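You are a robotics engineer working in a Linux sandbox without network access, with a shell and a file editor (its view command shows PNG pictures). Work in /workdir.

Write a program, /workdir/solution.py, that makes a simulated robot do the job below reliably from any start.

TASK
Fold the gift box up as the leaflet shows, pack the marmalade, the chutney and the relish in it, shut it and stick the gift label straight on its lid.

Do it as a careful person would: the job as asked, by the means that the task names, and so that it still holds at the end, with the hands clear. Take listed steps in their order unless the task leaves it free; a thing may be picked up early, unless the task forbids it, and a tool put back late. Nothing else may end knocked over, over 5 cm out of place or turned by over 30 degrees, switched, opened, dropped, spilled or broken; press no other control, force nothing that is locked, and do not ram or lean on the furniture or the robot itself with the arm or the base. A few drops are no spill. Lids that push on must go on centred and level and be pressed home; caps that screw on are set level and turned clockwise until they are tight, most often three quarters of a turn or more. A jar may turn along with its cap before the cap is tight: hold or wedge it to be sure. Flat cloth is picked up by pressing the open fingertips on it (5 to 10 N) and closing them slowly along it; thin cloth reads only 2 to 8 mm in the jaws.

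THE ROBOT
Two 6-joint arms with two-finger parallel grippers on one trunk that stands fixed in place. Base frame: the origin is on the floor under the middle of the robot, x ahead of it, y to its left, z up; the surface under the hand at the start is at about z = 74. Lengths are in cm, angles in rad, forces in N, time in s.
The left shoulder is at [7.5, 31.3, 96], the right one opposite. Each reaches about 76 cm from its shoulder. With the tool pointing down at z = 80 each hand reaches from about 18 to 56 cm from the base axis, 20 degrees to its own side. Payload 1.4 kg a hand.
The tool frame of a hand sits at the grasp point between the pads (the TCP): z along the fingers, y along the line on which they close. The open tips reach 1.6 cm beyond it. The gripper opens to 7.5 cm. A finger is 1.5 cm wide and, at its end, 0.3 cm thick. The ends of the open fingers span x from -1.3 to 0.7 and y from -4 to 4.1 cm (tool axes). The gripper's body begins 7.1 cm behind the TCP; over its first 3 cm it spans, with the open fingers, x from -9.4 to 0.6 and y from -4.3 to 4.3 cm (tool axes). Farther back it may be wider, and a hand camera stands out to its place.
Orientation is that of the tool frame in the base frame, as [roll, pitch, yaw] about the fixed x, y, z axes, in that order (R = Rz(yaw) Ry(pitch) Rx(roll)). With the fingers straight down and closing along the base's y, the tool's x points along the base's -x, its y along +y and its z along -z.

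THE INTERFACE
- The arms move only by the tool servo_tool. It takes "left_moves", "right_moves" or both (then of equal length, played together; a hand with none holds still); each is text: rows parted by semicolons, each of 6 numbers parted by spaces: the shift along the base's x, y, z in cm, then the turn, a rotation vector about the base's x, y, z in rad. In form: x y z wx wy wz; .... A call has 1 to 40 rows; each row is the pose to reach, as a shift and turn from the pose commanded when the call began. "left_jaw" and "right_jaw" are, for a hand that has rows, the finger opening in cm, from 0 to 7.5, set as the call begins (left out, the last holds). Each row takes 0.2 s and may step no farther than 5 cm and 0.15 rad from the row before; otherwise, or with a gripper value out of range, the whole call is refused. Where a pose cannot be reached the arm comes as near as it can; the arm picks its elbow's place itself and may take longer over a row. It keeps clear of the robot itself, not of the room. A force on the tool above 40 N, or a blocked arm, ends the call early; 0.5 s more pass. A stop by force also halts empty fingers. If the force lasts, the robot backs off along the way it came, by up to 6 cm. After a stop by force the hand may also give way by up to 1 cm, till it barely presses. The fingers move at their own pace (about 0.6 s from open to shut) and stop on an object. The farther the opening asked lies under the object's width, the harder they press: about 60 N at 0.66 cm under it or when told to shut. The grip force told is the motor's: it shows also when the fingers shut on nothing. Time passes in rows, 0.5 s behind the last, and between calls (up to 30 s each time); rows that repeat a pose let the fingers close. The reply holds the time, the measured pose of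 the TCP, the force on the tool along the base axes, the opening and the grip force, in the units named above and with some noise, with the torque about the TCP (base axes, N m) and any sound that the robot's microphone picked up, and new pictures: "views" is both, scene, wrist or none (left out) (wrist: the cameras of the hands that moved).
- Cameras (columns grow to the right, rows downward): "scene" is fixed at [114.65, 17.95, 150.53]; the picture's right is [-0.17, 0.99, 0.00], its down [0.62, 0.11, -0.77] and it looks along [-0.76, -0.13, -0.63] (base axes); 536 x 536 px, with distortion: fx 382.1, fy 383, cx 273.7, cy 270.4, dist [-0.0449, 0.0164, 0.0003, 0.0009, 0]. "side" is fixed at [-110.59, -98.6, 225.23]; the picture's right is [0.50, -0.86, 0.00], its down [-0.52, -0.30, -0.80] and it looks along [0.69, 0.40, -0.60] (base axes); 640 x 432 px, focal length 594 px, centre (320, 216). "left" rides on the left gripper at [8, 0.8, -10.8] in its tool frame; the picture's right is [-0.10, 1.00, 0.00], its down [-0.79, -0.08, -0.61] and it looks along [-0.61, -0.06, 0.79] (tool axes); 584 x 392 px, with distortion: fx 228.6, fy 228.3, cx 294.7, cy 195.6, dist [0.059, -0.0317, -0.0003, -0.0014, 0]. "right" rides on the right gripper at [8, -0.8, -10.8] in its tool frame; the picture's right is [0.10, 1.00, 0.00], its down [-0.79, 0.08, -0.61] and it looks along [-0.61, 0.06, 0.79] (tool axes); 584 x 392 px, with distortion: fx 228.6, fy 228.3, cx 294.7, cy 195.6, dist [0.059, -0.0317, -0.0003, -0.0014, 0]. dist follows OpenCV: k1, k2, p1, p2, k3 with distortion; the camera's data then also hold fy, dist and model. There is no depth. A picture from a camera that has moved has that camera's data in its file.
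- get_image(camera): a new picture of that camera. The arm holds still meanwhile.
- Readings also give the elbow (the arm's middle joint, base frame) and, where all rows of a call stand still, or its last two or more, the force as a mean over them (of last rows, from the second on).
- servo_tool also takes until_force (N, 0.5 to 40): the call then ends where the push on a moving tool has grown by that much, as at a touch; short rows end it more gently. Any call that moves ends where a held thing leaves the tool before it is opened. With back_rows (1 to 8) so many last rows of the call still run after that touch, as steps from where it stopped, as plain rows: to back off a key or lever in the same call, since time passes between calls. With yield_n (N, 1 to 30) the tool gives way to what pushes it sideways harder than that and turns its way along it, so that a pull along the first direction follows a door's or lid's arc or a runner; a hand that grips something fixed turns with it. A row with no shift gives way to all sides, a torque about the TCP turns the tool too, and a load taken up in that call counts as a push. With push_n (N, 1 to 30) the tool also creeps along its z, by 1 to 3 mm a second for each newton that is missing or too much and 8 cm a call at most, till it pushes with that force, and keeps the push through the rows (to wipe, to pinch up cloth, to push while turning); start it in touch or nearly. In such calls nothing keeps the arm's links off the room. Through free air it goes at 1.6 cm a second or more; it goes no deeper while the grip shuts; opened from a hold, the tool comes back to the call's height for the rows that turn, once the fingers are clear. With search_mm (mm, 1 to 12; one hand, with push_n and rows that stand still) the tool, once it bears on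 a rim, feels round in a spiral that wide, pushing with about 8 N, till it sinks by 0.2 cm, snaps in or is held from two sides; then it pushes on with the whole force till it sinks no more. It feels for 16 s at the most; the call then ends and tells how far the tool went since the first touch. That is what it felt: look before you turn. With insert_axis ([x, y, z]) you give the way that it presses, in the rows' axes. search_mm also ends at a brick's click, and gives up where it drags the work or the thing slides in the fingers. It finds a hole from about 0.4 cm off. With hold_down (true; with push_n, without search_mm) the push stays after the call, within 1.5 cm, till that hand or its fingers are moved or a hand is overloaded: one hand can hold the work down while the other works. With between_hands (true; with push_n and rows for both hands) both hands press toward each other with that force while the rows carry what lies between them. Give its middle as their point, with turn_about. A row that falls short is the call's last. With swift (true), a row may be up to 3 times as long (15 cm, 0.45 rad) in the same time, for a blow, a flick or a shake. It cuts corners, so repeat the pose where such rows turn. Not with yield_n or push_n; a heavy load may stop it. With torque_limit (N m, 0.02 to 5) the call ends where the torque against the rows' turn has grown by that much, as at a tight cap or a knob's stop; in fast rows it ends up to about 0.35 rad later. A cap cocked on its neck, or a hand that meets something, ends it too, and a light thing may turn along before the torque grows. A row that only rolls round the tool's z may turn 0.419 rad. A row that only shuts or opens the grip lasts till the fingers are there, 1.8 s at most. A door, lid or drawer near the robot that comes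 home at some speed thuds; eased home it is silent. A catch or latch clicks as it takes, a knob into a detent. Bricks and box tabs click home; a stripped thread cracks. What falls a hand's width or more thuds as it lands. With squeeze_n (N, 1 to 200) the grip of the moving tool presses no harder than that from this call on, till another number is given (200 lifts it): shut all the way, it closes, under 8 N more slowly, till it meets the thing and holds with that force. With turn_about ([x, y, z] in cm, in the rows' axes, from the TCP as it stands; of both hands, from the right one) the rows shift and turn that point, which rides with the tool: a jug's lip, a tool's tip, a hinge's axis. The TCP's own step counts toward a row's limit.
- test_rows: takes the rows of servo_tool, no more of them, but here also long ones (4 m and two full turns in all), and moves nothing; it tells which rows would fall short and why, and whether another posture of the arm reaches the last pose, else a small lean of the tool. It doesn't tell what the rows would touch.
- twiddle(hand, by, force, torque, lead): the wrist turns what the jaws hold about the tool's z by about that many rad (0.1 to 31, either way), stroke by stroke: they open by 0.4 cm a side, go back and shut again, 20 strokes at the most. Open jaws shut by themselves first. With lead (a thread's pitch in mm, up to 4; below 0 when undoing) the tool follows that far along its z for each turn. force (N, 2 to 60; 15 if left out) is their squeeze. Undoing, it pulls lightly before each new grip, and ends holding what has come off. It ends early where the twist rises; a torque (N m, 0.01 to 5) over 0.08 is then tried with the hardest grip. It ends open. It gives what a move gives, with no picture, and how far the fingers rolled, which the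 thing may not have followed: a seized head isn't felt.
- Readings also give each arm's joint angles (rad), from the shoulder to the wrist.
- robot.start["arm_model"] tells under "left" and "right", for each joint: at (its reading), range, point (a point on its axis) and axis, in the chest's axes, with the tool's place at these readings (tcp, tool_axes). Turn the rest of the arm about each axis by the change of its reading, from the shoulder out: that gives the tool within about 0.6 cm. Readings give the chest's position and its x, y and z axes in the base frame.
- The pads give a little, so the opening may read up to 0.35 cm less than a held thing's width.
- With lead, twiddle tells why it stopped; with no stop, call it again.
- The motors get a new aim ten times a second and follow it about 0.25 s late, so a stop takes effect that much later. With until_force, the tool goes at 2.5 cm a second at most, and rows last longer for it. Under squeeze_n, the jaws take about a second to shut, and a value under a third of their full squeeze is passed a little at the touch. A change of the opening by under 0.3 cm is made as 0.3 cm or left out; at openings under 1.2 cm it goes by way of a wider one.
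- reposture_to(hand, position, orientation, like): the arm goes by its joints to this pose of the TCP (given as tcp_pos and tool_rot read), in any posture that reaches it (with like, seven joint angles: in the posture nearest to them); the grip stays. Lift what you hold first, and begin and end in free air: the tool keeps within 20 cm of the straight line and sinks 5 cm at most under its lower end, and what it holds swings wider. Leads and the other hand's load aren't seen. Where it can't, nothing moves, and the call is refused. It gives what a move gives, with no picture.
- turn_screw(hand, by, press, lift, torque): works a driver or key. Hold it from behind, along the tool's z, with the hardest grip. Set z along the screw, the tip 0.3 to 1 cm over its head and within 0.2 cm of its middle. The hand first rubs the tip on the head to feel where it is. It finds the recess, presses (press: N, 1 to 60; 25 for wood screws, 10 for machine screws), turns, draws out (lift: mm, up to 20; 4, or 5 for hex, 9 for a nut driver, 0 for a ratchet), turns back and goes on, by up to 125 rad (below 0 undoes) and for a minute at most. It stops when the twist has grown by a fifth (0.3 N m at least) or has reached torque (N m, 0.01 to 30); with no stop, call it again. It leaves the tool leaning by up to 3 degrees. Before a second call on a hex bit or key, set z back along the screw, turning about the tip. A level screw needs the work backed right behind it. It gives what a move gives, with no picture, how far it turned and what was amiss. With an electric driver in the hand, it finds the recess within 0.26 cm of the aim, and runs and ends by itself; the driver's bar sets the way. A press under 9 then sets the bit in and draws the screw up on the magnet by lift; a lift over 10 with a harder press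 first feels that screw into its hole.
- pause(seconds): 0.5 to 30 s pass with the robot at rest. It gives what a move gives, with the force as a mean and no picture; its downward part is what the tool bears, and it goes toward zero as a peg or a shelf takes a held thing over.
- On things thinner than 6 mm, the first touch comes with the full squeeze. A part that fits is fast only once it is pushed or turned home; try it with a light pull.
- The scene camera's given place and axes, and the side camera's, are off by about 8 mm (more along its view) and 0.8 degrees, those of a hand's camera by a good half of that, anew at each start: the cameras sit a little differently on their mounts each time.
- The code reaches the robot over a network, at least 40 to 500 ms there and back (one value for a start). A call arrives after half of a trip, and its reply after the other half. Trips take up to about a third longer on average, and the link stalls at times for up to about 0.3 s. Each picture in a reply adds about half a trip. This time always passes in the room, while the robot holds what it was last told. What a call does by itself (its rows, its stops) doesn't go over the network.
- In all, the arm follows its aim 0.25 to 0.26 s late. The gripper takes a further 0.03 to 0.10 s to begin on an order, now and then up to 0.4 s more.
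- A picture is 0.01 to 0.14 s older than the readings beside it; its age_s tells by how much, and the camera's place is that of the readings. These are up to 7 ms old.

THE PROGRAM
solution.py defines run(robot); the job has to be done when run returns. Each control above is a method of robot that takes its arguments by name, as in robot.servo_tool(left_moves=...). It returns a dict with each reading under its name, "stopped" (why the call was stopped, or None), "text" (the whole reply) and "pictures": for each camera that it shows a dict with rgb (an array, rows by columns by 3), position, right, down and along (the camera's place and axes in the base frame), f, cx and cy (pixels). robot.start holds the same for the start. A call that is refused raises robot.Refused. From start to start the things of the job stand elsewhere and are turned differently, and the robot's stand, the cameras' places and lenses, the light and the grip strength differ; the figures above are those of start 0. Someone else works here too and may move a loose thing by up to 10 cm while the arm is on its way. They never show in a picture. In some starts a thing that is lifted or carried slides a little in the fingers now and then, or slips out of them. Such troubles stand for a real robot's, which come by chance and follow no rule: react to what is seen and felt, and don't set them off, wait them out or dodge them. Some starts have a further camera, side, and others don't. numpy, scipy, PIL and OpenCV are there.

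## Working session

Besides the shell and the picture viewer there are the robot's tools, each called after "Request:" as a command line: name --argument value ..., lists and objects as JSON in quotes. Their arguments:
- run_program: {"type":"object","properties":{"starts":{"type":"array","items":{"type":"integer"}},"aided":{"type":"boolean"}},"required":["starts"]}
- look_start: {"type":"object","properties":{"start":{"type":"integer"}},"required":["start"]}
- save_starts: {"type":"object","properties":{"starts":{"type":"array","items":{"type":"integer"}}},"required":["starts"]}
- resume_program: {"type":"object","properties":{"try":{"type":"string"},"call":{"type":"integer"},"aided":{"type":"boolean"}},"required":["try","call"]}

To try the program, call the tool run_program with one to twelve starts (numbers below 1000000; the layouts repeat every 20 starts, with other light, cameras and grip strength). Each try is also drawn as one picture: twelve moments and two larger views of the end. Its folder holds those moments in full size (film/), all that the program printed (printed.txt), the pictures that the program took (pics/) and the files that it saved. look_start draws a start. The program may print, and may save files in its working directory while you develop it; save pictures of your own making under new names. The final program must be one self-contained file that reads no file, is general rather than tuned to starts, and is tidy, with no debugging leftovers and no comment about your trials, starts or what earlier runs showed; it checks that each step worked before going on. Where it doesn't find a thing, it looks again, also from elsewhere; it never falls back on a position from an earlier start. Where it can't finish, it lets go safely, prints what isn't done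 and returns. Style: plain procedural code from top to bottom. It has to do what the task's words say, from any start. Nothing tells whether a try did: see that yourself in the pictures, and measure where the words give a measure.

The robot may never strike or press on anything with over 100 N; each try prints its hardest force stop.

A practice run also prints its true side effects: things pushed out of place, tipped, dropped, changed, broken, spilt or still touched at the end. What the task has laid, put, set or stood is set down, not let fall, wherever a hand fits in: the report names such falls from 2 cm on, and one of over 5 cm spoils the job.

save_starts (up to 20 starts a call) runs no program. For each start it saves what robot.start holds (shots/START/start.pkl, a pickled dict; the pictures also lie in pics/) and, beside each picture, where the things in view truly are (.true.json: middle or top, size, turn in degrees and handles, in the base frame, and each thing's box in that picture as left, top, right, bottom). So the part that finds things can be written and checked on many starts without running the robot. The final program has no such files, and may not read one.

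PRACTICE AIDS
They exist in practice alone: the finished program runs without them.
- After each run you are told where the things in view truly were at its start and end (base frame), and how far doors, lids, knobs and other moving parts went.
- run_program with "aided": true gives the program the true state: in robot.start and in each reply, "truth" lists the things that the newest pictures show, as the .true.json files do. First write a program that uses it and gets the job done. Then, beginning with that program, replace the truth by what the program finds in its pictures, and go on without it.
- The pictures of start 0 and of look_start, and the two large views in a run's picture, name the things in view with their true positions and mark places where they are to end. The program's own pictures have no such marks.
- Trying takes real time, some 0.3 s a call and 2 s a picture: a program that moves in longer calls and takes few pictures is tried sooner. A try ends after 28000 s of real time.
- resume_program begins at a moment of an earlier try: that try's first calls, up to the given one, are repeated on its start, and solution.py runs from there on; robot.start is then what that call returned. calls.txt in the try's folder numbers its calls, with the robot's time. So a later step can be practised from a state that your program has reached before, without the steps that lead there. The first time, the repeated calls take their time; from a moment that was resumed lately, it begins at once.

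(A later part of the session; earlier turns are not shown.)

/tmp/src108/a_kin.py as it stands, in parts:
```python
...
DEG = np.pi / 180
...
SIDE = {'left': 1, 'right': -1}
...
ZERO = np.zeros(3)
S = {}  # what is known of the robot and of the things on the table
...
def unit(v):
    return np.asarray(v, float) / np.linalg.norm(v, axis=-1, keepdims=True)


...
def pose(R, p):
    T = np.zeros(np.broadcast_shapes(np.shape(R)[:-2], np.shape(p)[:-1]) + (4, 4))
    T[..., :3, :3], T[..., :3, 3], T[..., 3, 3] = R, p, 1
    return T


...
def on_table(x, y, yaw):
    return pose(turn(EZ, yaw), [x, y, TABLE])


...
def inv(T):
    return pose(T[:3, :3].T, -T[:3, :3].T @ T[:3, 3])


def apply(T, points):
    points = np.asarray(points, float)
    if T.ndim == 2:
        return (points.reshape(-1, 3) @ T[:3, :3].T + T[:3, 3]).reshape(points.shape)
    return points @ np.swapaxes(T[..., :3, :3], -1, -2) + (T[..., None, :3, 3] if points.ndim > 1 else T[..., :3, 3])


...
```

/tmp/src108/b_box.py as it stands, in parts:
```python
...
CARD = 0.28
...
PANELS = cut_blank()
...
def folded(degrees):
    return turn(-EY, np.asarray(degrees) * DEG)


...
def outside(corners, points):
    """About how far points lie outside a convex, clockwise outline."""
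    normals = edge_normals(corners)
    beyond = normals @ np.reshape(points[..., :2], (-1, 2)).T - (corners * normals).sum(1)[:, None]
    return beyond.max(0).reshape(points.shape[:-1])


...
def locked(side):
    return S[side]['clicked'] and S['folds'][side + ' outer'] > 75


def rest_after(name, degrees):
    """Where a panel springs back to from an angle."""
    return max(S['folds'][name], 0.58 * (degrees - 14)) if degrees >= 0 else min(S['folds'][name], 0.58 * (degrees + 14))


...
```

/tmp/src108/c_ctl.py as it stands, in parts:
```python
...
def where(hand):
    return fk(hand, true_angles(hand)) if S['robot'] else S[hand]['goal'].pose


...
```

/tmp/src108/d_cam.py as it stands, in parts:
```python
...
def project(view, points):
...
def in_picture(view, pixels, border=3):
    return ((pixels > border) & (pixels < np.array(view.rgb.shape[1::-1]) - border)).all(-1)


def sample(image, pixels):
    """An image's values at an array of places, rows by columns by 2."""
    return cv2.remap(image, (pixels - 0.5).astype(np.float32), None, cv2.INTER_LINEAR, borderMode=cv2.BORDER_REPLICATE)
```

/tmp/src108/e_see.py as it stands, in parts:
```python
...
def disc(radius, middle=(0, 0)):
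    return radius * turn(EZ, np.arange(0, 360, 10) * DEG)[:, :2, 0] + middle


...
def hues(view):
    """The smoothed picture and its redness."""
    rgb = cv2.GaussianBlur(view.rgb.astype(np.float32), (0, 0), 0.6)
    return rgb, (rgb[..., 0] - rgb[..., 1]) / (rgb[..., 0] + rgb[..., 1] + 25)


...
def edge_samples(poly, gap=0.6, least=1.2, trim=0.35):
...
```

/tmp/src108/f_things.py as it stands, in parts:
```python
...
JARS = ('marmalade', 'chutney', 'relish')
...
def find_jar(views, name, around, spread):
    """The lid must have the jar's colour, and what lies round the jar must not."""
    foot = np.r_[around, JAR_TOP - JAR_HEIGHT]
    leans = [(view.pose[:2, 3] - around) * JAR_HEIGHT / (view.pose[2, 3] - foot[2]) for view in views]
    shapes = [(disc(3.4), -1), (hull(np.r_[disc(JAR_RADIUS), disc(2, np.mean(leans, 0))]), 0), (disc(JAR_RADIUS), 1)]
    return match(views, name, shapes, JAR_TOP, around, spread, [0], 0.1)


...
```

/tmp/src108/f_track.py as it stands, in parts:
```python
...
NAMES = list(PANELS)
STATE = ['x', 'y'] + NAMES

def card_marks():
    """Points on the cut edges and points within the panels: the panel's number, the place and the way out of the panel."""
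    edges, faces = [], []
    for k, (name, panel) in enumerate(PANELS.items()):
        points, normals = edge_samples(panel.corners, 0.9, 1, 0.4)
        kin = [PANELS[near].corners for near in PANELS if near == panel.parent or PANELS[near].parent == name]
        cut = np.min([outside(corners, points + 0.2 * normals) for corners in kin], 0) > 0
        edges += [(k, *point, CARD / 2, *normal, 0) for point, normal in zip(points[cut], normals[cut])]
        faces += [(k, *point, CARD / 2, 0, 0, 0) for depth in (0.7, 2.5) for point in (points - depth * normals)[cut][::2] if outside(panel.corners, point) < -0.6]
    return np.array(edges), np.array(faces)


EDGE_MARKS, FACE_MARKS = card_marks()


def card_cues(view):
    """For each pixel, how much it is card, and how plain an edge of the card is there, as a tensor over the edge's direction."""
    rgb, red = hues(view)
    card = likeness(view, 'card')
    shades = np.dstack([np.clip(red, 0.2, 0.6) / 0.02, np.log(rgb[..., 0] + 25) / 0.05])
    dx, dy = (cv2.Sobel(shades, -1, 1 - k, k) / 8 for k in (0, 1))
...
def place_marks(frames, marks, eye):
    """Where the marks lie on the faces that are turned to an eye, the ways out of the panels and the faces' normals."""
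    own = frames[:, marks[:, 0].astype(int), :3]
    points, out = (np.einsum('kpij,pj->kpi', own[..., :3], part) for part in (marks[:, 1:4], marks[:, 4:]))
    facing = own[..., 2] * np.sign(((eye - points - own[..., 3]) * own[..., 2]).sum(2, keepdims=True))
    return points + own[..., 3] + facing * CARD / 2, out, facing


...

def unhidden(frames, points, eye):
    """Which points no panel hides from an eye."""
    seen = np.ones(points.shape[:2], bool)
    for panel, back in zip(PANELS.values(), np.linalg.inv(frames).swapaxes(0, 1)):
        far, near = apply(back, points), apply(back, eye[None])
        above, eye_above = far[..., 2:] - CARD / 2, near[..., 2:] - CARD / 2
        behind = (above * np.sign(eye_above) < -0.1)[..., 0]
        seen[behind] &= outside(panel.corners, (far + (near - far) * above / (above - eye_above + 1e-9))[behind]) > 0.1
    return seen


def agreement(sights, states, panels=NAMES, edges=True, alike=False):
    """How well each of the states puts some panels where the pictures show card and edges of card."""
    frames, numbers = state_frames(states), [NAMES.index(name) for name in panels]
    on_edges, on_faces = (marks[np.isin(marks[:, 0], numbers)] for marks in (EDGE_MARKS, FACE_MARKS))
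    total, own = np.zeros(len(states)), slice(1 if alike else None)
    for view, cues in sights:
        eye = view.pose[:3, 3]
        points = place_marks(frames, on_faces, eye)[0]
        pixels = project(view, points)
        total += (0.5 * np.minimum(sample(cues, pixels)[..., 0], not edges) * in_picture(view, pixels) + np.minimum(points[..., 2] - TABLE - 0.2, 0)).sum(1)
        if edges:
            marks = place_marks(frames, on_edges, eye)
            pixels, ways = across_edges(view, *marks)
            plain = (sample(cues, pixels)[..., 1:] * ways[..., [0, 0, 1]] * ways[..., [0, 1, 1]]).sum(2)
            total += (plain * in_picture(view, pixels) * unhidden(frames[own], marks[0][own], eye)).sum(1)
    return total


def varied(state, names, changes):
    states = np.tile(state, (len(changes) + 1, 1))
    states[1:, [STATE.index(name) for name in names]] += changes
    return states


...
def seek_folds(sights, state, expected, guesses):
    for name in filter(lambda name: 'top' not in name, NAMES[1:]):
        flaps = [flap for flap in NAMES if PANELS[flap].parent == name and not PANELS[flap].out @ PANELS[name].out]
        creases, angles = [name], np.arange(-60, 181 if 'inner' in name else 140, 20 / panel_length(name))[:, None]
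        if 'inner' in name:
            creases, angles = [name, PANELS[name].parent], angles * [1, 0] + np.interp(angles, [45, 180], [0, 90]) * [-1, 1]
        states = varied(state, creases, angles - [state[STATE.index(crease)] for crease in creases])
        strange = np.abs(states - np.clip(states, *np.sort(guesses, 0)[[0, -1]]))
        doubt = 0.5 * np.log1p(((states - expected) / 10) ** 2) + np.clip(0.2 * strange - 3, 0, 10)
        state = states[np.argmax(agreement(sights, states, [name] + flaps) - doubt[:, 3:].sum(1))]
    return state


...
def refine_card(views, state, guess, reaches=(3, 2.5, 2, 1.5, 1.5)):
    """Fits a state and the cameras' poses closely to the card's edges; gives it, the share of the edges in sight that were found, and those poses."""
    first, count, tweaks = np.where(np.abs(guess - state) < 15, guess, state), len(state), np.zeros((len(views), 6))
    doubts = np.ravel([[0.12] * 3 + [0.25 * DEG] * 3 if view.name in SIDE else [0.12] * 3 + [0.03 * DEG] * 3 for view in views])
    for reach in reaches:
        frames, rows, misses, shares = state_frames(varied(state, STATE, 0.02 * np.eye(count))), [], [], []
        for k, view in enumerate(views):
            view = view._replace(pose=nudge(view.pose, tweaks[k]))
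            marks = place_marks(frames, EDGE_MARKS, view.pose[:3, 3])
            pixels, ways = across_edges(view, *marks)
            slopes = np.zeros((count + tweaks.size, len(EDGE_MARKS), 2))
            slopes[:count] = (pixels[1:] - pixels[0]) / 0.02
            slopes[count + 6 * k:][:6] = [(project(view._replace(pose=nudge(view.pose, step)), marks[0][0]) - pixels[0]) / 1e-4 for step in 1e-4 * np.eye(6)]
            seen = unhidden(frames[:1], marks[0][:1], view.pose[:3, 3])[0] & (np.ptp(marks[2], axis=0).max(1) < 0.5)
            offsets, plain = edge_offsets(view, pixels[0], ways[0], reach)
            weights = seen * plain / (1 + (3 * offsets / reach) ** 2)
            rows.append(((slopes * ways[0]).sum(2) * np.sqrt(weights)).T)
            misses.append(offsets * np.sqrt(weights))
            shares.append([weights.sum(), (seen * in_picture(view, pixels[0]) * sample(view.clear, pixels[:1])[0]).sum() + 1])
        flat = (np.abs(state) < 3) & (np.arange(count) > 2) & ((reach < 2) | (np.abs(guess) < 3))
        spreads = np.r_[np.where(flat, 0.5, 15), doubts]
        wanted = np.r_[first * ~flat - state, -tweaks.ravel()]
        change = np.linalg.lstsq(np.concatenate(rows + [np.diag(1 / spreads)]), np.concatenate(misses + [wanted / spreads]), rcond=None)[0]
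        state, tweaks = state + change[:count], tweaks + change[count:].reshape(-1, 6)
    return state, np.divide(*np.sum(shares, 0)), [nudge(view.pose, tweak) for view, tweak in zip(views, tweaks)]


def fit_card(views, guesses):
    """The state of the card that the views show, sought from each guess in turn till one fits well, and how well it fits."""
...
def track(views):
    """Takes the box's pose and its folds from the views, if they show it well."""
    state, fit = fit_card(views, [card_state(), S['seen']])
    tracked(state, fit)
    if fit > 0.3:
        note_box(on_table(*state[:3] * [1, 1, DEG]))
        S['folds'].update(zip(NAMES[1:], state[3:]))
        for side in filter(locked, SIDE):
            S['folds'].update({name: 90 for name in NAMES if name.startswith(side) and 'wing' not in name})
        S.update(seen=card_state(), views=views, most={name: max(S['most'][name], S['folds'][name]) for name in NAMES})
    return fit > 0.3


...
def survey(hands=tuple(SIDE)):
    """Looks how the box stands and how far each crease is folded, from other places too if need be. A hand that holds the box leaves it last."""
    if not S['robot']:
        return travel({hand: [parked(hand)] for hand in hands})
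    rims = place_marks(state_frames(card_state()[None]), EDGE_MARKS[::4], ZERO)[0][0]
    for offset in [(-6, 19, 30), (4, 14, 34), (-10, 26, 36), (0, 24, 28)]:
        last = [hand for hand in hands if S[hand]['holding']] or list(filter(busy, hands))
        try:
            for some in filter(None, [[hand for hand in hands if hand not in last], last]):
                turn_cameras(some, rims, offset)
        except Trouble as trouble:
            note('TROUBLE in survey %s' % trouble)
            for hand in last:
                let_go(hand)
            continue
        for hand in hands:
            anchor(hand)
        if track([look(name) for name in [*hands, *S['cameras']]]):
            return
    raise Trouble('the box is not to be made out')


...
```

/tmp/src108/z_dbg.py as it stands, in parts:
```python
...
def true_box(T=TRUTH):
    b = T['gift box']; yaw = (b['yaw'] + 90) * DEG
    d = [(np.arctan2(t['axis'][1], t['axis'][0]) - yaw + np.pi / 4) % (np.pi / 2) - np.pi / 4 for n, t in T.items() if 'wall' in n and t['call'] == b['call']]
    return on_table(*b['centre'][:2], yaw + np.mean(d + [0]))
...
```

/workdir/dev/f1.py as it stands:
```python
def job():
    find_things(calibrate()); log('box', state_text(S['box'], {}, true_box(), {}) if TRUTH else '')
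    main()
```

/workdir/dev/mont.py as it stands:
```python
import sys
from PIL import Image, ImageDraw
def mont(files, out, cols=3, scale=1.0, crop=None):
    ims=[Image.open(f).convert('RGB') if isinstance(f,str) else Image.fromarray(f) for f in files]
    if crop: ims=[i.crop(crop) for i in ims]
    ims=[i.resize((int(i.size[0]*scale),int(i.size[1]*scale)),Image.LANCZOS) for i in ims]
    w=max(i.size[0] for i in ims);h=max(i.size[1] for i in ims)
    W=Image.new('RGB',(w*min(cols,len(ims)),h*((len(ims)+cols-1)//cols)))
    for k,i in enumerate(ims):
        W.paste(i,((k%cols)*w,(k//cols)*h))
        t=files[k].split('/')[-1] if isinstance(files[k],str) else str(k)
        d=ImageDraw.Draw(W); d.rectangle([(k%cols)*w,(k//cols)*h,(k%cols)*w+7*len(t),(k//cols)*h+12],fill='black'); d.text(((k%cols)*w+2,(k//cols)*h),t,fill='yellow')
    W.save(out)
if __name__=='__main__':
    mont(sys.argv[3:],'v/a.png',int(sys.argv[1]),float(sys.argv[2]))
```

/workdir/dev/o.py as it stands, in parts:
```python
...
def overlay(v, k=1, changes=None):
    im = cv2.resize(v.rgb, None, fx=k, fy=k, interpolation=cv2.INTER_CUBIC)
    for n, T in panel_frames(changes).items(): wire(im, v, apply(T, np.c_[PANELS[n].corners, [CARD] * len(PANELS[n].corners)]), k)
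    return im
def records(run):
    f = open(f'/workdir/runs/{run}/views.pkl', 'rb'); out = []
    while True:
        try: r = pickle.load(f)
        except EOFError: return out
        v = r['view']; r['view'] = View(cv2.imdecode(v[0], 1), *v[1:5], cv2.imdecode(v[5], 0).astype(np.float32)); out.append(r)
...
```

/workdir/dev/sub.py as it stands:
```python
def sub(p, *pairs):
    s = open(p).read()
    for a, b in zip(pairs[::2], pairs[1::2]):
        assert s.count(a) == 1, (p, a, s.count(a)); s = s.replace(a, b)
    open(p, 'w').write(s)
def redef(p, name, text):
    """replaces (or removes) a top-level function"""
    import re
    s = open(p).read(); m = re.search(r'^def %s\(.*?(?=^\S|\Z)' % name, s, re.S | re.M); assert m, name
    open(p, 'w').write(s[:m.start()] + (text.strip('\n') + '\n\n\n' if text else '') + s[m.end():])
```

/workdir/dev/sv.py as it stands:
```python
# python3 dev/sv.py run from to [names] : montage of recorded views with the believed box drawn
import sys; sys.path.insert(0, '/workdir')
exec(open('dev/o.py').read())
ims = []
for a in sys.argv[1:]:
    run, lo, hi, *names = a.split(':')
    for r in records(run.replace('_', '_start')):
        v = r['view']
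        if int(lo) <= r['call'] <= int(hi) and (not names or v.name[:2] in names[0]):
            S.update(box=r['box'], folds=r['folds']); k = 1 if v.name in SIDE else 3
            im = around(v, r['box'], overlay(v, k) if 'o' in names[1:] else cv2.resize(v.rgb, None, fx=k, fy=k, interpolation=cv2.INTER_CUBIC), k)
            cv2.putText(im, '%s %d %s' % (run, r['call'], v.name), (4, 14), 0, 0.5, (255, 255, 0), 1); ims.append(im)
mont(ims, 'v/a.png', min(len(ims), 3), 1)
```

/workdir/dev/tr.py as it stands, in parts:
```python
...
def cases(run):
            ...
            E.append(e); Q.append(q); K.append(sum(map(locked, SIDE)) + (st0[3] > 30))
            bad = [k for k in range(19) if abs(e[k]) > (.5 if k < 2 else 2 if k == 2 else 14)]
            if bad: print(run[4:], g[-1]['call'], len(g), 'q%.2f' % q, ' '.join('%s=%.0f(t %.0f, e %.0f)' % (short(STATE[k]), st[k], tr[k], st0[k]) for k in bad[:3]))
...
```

```bash
cd /workdir && export OMP_NUM_THREADS=1 && cat > /tmp/e.py <<'E'
exec(open('dev/sub.py').read())
P = 'src/f_track.py'
redef(P, 'card_marks', '''def card_marks():
    """Points on the edges and points within the panels: the panel's number, the place, the way out of the panel and the number of the crease that it lies on, if any."""
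    edges, faces = [], []
    for k, (name, panel) in enumerate(PANELS.items()):
        points, normals = edge_samples(panel.corners, 0.9, 1, 0.4)
        kin = [j for j, near in enumerate(PANELS) if near == panel.parent or PANELS[near].parent == name]
        creases = np.max([max(j, k) * (outside(PANELS[NAMES[j]].corners, points + 0.2 * normals) < 0) for j in kin], 0)
        edges += [(k, *points[n], CARD / 2, *normals[n], 0, j) for n, j in enumerate(creases) if n % 2 or not j]
        faces += [(k, *point, CARD / 2, 0, 0, 0, 0) for depth in (0.7, 2.5) for point in (points - depth * normals)[creases == 0][::2] if outside(panel.corners, point) < -0.6]
    return np.array(edges), np.array(faces)
''')
sub(P, '''EDGE_MARKS, FACE_MARKS = card_marks()
''', '''EDGE_MARKS, FACE_MARKS = card_marks()


def edge_marks(states):
    """The marks on cut edges and on creases that are folded."""
    folds = np.abs(states[:, 2 + EDGE_MARKS[:, 7].astype(int)]).max(0)
    return EDGE_MARKS[(EDGE_MARKS[:, 7] == 0) | (folds > 45)]
''', "marks[:, 4:]))", "marks[:, 4:7]))")
redef(P, 'unhidden', '''def in_sight(frames, marks, points, out, eye):
    """Which marks an eye sees as edges, and which of them lie on the outline of the whole card."""
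    seen, outermost = np.ones((2, *points.shape[:2]), bool)
    for panel, back in zip(PANELS.values(), np.linalg.inv(frames).swapaxes(0, 1)):
        far, near = apply(back, points + 0.25 * out), apply(back, eye[None])
        above, eye_above = far[..., 2:] - CARD / 2, near[..., 2:] - CARD / 2
        passing = outside(panel.corners, far + (near - far) * above / (above - eye_above + 1e-9)) > 0
        seen &= passing | (above * np.sign(eye_above) > -0.1)[..., 0]
        outermost &= passing
    return outermost | seen & (marks[:, 7] == 0), outermost
''')
sub(P, "for marks in (EDGE_MARKS, FACE_MARKS))", "for marks in (edge_marks(states), FACE_MARKS))",
 "unhidden(frames[own], marks[0][own], eye)", "in_sight(frames[own], on_edges, marks[0][own], marks[1][own], eye)[0]",
 "filter(lambda name: 'top' not in name, NAMES[1:])", "filter(lambda name: 'top' not in name and not fast(name), NAMES[1:])",
 "    for reach in reaches:\n        frames, rows", "    edges = edge_marks(state[None])\n    for reach in reaches:\n        frames, rows",
 "marks = place_marks(frames, EDGE_MARKS, view.pose[:3, 3])", "marks = place_marks(frames, edges, view.pose[:3, 3])",
 "len(EDGE_MARKS), 2))", "len(edges), 2))",
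 "            seen = unhidden(frames[:1], marks[0][:1], view.pose[:3, 3])[0] & (np.ptp(marks[2], axis=0).max(1) < 0.5)\n",
 "            (seen,), (outermost,) = in_sight(frames[:1], edges, marks[0][:1], marks[1][:1], view.pose[:3, 3]) & (np.ptp(marks[2], axis=0).max(1) < 0.5)\n",
 "shares.append([weights.sum(), (seen * in_picture", "shares.append([weights @ outermost, (outermost * in_picture",
 "spreads = np.r_[np.where(flat, 0.5, 15), doubts]", "spreads = np.r_[np.where(flat | list(map(fast, STATE)), 0.5, 15), doubts]",
 """        for side in filter(locked, SIDE):
            S['folds'].update({name: 90 for name in NAMES if name.startswith(side) and 'wing' not in name})
""", """        S['folds'].update(dict.fromkeys(filter(fast, NAMES), 90))
""",
 "EDGE_MARKS[::4], ZERO)", "EDGE_MARKS[EDGE_MARKS[:, 7] == 0][::4], ZERO)")
sub('src/b_box.py', '''def rest_after(''', '''def fast(name):
    """Whether a crease is held at a right angle by the locked sides."""
    side = name.split()[0]
    return all(map(locked, SIDE)) if name in ('front', 'back') else side in SIDE and locked(side) and 'wing' not in name


def rest_after(''')
E
python3 /tmp/e.py; ./mk dev/f1.py; sed -i 's/if abs(e\[k\]) > (.5/if not fast(STATE[k]) and abs(e[k]) > (.5/' dev/tr.py; (python3 dev/tr.py 108_5 108_7 108_9 > /tmp/a 2>&1 & python3 dev/tr.py 108_12 108_17 108_19 > /tmp/b 2>&1; wait; cat /tmp/a /tmp/b)
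```

```text
5 549 3 q0.45 rw=85(t 172, e 175)
7 585 4 q0.46 tuck=123(t 2, e -17)
9 407 4 q0.52 lt=0(t 86, e 0) li=9(t 93, e 24)
9 572 3 q0.53 rw=97(t 172, e 175)
9 594 3 q0.60 rw=94(t 172, e 175)
9 616 3 q0.56 rw=93(t 172, e 175)
9 638 3 q0.54 lw=97(t 172, e 175)
cpu 1.31
0 16 [0.58 0.6  0.66 0.69] [0.13 0.13 0.39]
1 37 [0.52 0.56 0.65 0.67] [0.17 0.11 0.43]
2 10 [0.49 0.49 0.58 0.64] [0.17 0.1  0.51]
3 25 [0.42 0.46 0.53 0.56] [0.19 0.1  0.41]
12 679 3 q0.55 rw=129(t 172, e 175)
17 534 3 q0.34 rw=137(t 172, e 175)
17 574 3 q0.50 rw=104(t 172, e 175)
19 562 4 q0.59 li=59(t 93, e 7)
19 725 3 q0.53 rw=89(t 22, e 175)
cpu 1.20
0 31 [0.6  0.62 0.65 0.69] [0.1  0.08 0.25]
1 33 [0.56 0.58 0.63 0.66] [0.12 0.12 0.31]
2 10 [0.5  0.52 0.57 0.61] [0.19 0.18 0.48]
3 24 [0.34 0.45 0.53 0.55] [0.19 0.11 0.39]
```

```bash
cd /workdir && export OMP_NUM_THREADS=1 && cat > /tmp/t.py <<'E'
import sys; sys.path.insert(0, '/workdir')
exec(open('dev/tr.py').read().split("if __name__")[0]); ims = []
for g, st0, tr in cases('108_start7'):
    if g[-1]['call'] == 585: break
views = [r['view'] for r in g]; st, q = fit_card(views, g[0]['guesses']); print(st[:7], tr[:7])
cues = list(map(card_cues, views)); coarse = [(v, cv2.GaussianBlur(c, (0, 0), 1.6)) for v, c in zip(views, cues)]
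A = np.array([-20, -10, -5, 0, 5, 10, 20, 60, 100, 115, 123, 130.])[:, None]
sts = varied(st, ['tuck'], A - st[6])
for c in coarse: print(c[0].name, agreement([c], sts, ['tuck'])[1:].round(1))
st[6] = 2; S['box'] = on_table(st[0], st[1], st[2] * DEG); S['folds'] = dict(zip(NAMES, [0, *st[3:]]))
for v in views[:2]: ims.append((overlay(v, 1) * (0.5 + 0.5 * v.clear[..., None])).astype(np.uint8))
mont(ims, 'v/a.png', 2, 1)
E
python3 /tmp/t.py; grep -n "def viewpoint" -A22 src/e_see.py
```

```text
[ 38.07   0.2   -3.83  89.72  91.07  21.4  122.63] [37.9   0.1  -2.88   nan   nan 21.1   1.6 ]
left [-12.   -5.7  -3.8   2.    4.3  -1.3  -3.6  -6.3  -7.    1.8   3.6   1.3]
right [-15.9 -14.4 -11.   -5.4  -3.1  -5.3 -10.1  -9.9  -7.5   2.4   7.8   2.3]
scene [-9.  -3.7 -2.2 -2.1 -1.5 -1.6 -3.   0.4 -1.7  4.6  4.9  1.5]
side [-2.8 -2.3  2.4  8.4  8.6  4.7  2.6  5.5  4.   7.1 10.6  2.6]
142:def viewpoint(hand, targets, eye, roll=None):
143-    """A step that has a hand's camera at about eye, with the targets in its picture and clear of the fingers; roll is a wish for the last joint."""
144-    eyes = eye + np.mgrid[-9:10:3, -9:10:4.5, -4:9:4].reshape(3, -1, 1).transpose(1, 2, 0)
145-    along = unit(unit(targets - eyes).mean(1, keepdims=True))
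146-    sideways = unit(np.cross(along, EX + 0.01 * EY))
147-    turns = np.concatenate([turn(EZ, np.arange(0, 360, 20) * DEG) @ turn(EY, pitch * DEG) for pitch in (18, 27)])
148-    poses = placed(np.stack([np.cross(sideways, along), sideways, along], -1) @ turns, eyes, S[hand]['mount'][:3, 3]).reshape(-1, 4, 4)
149-    cameras, (q, margin), now = poses @ S[hand]['mount'], ik(hand, poses), ik(hand, where(hand))[0]
150-    x, y, z = np.moveaxis(apply(np.linalg.inv(cameras), targets), -1, 0)
151-    lost = ((abs(x) > 1.2 * z) | (y < -0.8 * z) | (y > 0.33 * z)).mean(1) + 0.5 * ((abs(x) < 0.6 * z) & (y > -0.1 * z)).mean(1)
152-    costs = np.linalg.norm(cameras[:, :3, 3] - eye, axis=1) + 80 * lost + 999 * (margin < 0.13) + (3 * np.linalg.norm(q - now, axis=1) + 2 * abs(q[:, 5]) if roll is None else 12 * abs(q[:, 5] - roll))
153-    steps = Step(poses[np.argsort(costs)[:500]], S[hand]['goal'].jaw)
154-    roomy = slack_of_reachable(hand, steps) > 1.2
155-    return steps._replace(pose=steps.pose[roomy.argmax()]) if roomy.any() else parked(hand)
156-
157-
158-def look_at(hand, target, away, roll=None):
159-    travel({hand: [viewpoint(hand, target + np.c_[disc(7), np.zeros(36)], target + away, roll)]})
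160-    return look(hand)
161-
162-
163-def calibrate():
164-    """Learns the errors of the arms and of the cameras from many looks at the flat blank, and gives those looks."""
```

View /workdir/v/a.png

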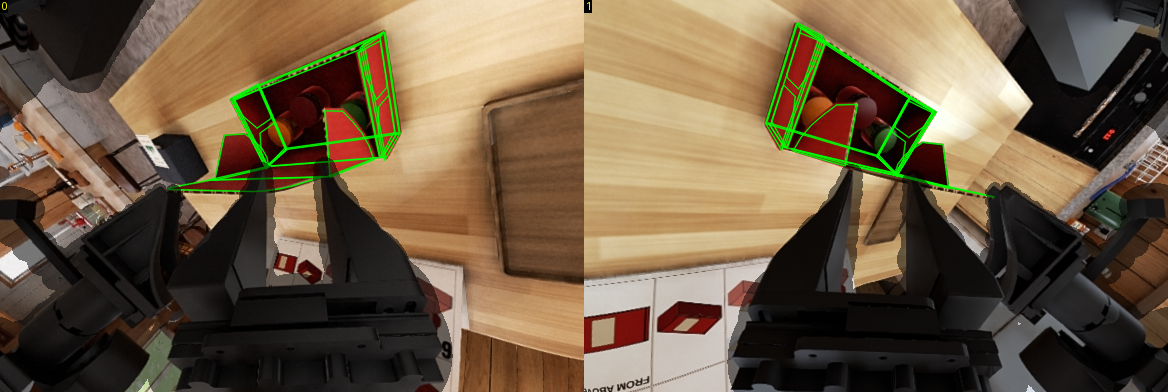

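```bash
cd /workdir && export OMP_NUM_THREADS=1 && cat > /tmp/e.py <<'E'
exec(open('dev/sub.py').read())
sub('src/f_track.py', """        points = place_marks(frames, on_faces, eye)[0]
        pixels = project(view, points)
        total += (0.5 * np.minimum(sample(cues, pixels)[..., 0], not edges) * in_picture""", """        points, _, facing = place_marks(frames, on_faces, eye)
        pixels, breadth = project(view, points), np.minimum(2 * (facing * unit(eye - points)).sum(2), 0.5)
        total += (breadth * np.minimum(sample(cues, pixels)[..., 0], not edges) * in_picture""")
E
python3 /tmp/e.py; ./mk dev/f1.py
cat > dev/tj.py <<'E'
# jars in the box by sight
import sys; sys.path.insert(0, '/workdir')
exec(open('dev/tr.py').read().split("if __name__")[0])
for run in sys.argv[1:]:
    for g, st0, tr in cases(run.replace('_', '_start')):
        T = {}
        for r in g: T.update(r['truth'])
        if len(g) < 4 and {r['view'].name for r in g} >= set(SIDE) or len(g) == 4:
            B = true_box(T); out = ''
            for n in JARS:
                if n in T and abs(apply(inv(B), T[n]['centre'])[:2]).max() < 9 and 'pack' in g[0]['note'][0]:
                    p, f = find_jar([r['view'] for r in g if r['view'].name in SIDE], n, np.array(T[n]['centre'][:2]), 5)
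                    out += ' %s %s e%s q%.2f' % (n[0], apply(inv(B), T[n]['centre'])[:2].round(1), (p[:2, 3] - T[n]['centre'][:2]).round(1), f)
            if out.count('q') > 1: print(run[4:], ' '.join(out.split()))
E
(python3 dev/tr.py 108_7 108_3 108_10 > /tmp/a 2>&1 & python3 dev/tj.py 108_5 108_6 108_7 108_9 108_12 108_17 108_19 > /tmp/b 2>&1; wait; cat /tmp/a /tmp/b)
```

```text
cpu 1.23
0 27 [0.58 0.6  0.66 0.68] [0.12 0.06 0.31]
1 22 [0.51 0.56 0.64 0.65] [0.06 0.05 0.46]
2 3 [0.49 0.49 0.49 0.53] [0.16 0.05 0.65]
3 7 [0.46 0.46 0.5  0.52] [0.16 0.07 0.69]
5 m [ 2.3 -6.4] e[-0.2 0.1] q0.76 c [-0.6 -0.2] e[-3. 1.9] q0.15
5 m [ 2.3 -6.4] e[-0.2 0.1] q0.75 c [-0.6 -0.2] e[-2.9 2.5] q0.27 r [0.7 5.2] e[ 0. -0.4] q0.69
6 m [ 2.7 -6.5] e[-0.1 0.3] q0.78 c [-1.3 -1.7] e[-2.3 1.5] q0.15
6 m [ 2.7 -6.5] e[-0.1 0.3] q0.80 c [-1.3 -1.7] e[-2.2 4.5] q0.29 r [1. 5.1] e[0. 0.] q0.81
7 m [ 1.5 -5.9] e[0.1 0.3] q0.77 c [-0.6 -0.4] e[-2.7 -4.2] q0.14
7 m [ 1.5 -5.9] e[-0.1 0.1] q0.68 c [-0.6 -0.4] e[-4. -1.3] q0.19 r [1.6 5.6] e[ 0.2 -0.2] q0.67
9 m [ 2.4 -6.7] e[0.3 0.3] q0.74 c [-1.2 -1.7] e[-2.2 1.8] q0.13
9 m [ 2.4 -6.7] e[0.2 0.3] q0.75 c [-1.2 -1.7] e[-2.2 5. ] q0.26 r [0.9 5.1] e[ 0.3 -0.1] q0.72
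12 m [ 2.5 -6.8] e[-0.1 0.3] q0.76 c [-0.9 -1.4] e[-2.5 -2.1] q0.11
12 m [ 2.5 -6.8] e[-0.1 0.2] q0.79 c [-0.9 -1.4] e[-2.2 4. ] q0.28 r [1. 5.] e[ 0. -0.3] q0.74
17 m [ 2.8 -6. ] e[-0.2 0.2] q0.69 c [-0.8 -1.8] e[ 0.5 -1.5] q0.11
17 m [ 2.8 -6.1] e[0. 0.1] q0.76 c [-0.7 -1.8] e[-4.4 5. ] q0.24 r [1.1 5.4] e[ 0.3 -0.1] q0.70
19 m [ 2.5 -6.7] e[-0.1 0.4] q0.67 c [-0.7 -1.2] e[-2.7 2.3] q0.18
19 m [ 2.5 -6.7] e[-0.1 0.3] q0.70 c [-0.7 -1.2] e[-2.5 4.2] q0.34 r [0.9 4.7] e[0.1 0. ] q0.75
```

```bash
cd /workdir && export OMP_NUM_THREADS=1 && cat > /tmp/t.py <<'E'
import sys; sys.path.insert(0, '/workdir')
exec(open('dev/o.py').read())
for i in (5, 6, 7, 8, 9, 12, 15, 17, 19):
    A = {0: [], 1: [], 2: []}
    for r in records('108_start%d' % i):
        v = r['view']; t = r['truth'].get('chutney')
        if t and v.name in SIDE and r['note'] and 'pack' in r['note'][0]:
            c = np.array(t['centre']); inb = abs(apply(inv(r['box']), c)[:2]).max() < 9
            if c[2] > 78 : continue
            rgb, red = hues(v); z = 78.48 if inb else 78.8
            for k, rad in [(int(inb), 1.2)] + [(2, 2.9)] * int(inb):
                px = project(v, np.c_[disc(rad, c[:2]), [z] * 36])[None]
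                if sample(v.clear, px).min() > 0.5 and in_picture(v, px).all(): A[k].append(np.r_[np.median(sample(rgb, px)[0], 0), 100 * np.median(sample(red, px))])
    print(i, *['%s [%d..%d]' % (np.median(a, 0).astype(int), np.min(a, 0)[3], np.max(a, 0)[3]) for a in A.values() if a])
E
python3 /tmp/t.py
```

```text
5 [60  7  6 56] [55..56] [92 36 30 38] [26..51] [52  4  2 56] [53..64]
6 [78 22 19 45] [39..51] [82 20 13 21] [-17..53] [61  7  5 55] [47..59]
7 [55 13 11 45] [40..50] [60  9  8 52] [52..53] [40  3  2 50] [42..57]
8 [86 28 19 40] [30..55] [90 88 43 20] [-19..54] [61  5  3 57] [55..58]
9 [155  94  84  27] [14..40] [89 77 21 30] [-22..57] [63  6  3 59] [51..62]
12 [68 20 16 43] [33..54] [123  29  16  52] [27..52] [61  6  3 59] [56..62]
15 [56 12  9 49] [47..56] [124  83  83  25] [-1..49] [98 20 13 53] [52..60]
17 [70 18 12 47] [43..52] [78 23 11 30] [-23..54] [72  9  6 57] [51..60]
19 [65 28 29 34] [20..48] [70 36  9 15] [-27..52] [47  5  3 52] [49..61]
```

```bash
cd /workdir && for s in 19 17; do ./lg 108 $s 150 | awk '/shut_lid/{f=1} f' | head -11; done; for s in 6 8 9 12 15; do ./lg 108 $s 150 | awk '/shut_lid/{f=1} f' | sed -n '2,3p' | cut -d' ' -f5- | tr '\n' ' '; echo; done; python3 dev/sv.py 108_19:704:725:sclesi
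```

```text
702 ## 1409s shut_lid l 
702 fold its wing l 0.81 (8.8 7.4 13.2 z-0-6-7 x+0-7+6)
702 fold its wing r 1.00 (6.0 -7.4 13.8 z-0+8-4 x-0-4-8)
706 glance 0.44 [0.06 -0.13]
708 lid at [6.02 7.39 13.97] lag [-0.04 0.03 -0.16] rot [0. -0. -1.] F [7. 1. 0.] gap 0.25 36.5
712 clamp at [6.1 -6.47 13.99] lag [-0.12 0.25 -0.17] rot [-0. -1. 0.] F [-2. -1. -1.] gap 0.0 31.5
718 clamp at [5.98 6.41 13.94] lag [0.01 -0.19 -0.12] rot [-0. -0. 0.] F [6. 1. -1.] gap 0.0 46.0
725 ## > q0.46 37 6 13 (-4.4 0.3 14) lfe=84(90) lw=0(95) lid=32(45) rbe=83(90) rfe=85(90) rw=24(175) tuck=-17(-13)
725 ## 1476s TROUBLE a wing is not in the box
735 ## > q0.35 37 6 6 (-0.7 0.4 -6) back=93(89) lbe=85(90) lfe=84(90) li=86(90) lt=86(90) lid=12(32) rbe=85(90) rfe=81(90) ro=105(90) TRUE ro=90 li=93
735 no room: the right hand has no room to fold the flap
511 ## 916s shut_lid l 
511 fold its wing l 1.00 (7.6 7.4 13.6 z-0-8-4 x-0+4-8)
511 fold its wing r 1.00 (6.1 -7.4 13.8 z-0+8-4 x-0-4-8)
515 glance 0.37 [0.17 0.1 ]
517 lid at [6.21 7.53 13.38] lag [-0.08 -0.11 0.44] rot [-0. -1. -1.] F [3. 1. 0.] gap 0.24 34.6
521 clamp at [5.62 -6.37 13.65] lag [0.51 0.15 0.16] rot [0. -2. 1.] F [-2. -3. 1.] gap 0.57 23.5
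527 clamp at [5.85 6.46 13.58] lag [0.27 -0.24 0.23] rot [-1. -1. -0.] F [-0. 3. 2.] gap 0.57 22.9
534 ## > q0.31 37 0 0 (0.1 -0.2 -1) lbe=81(90) lfe=81(90) li=95(90) lt=77(90) lw=110(95) lid=53(45) rbe=84(90) rfe=86(90) ro=95(90) rw=16(175) tuck=-3
534 ## 983s TROUBLE a wing is not in the box
544 ## > q0.28 37 1 1 (0.5 1.1 1) lbe=85(90) lfe=84(90) lw=103(110) lid=19(53) rbe=83(90) rfe=84(90) ri=81(90) rt=82(90) rw=103(16) tuck=-14(-34) TRUE
551 ## > q0.32 37 2 1 (0.5 1.1 1) lbe=86(90) lfe=85(90) lo=98(90) lt=73(90) lw=103(110) lid=17(53) rbe=84(90) rfe=85(90) ri=86(90) rt=68(90) rw=103(16
l 1.00 (8.7 7.4 13.3 z-0-8-4 x-0+4-8) r 0.81 (6.1 -7.4 13.8 z-0+6-7 x+0+7+6) 
l 0.92 (8.5 7.4 13.3 z-0-8-4 x-0+4-8) r 1.00 (6.0 -7.4 13.8 z-0+8-4 x-0-4-8) 
l 1.00 (8.6 7.4 13.3 z-0-8-4 x-0+4-8) r 1.00 (6.0 -7.4 13.8 z-0+8-4 x-0-4-8) 
l 1.00 (8.4 7.4 13.4 z-0-8-4 x-0+4-8) r 0.81 (5.8 -7.4 13.8 z-0+6-7 x+0+7+6) 
l 1.00 (7.8 7.4 13.6 z-0-8-4 x-0+4-8) r 1.00 (5.9 -7.4 13.8 z-0+8-4 x-0-4-8) 
```

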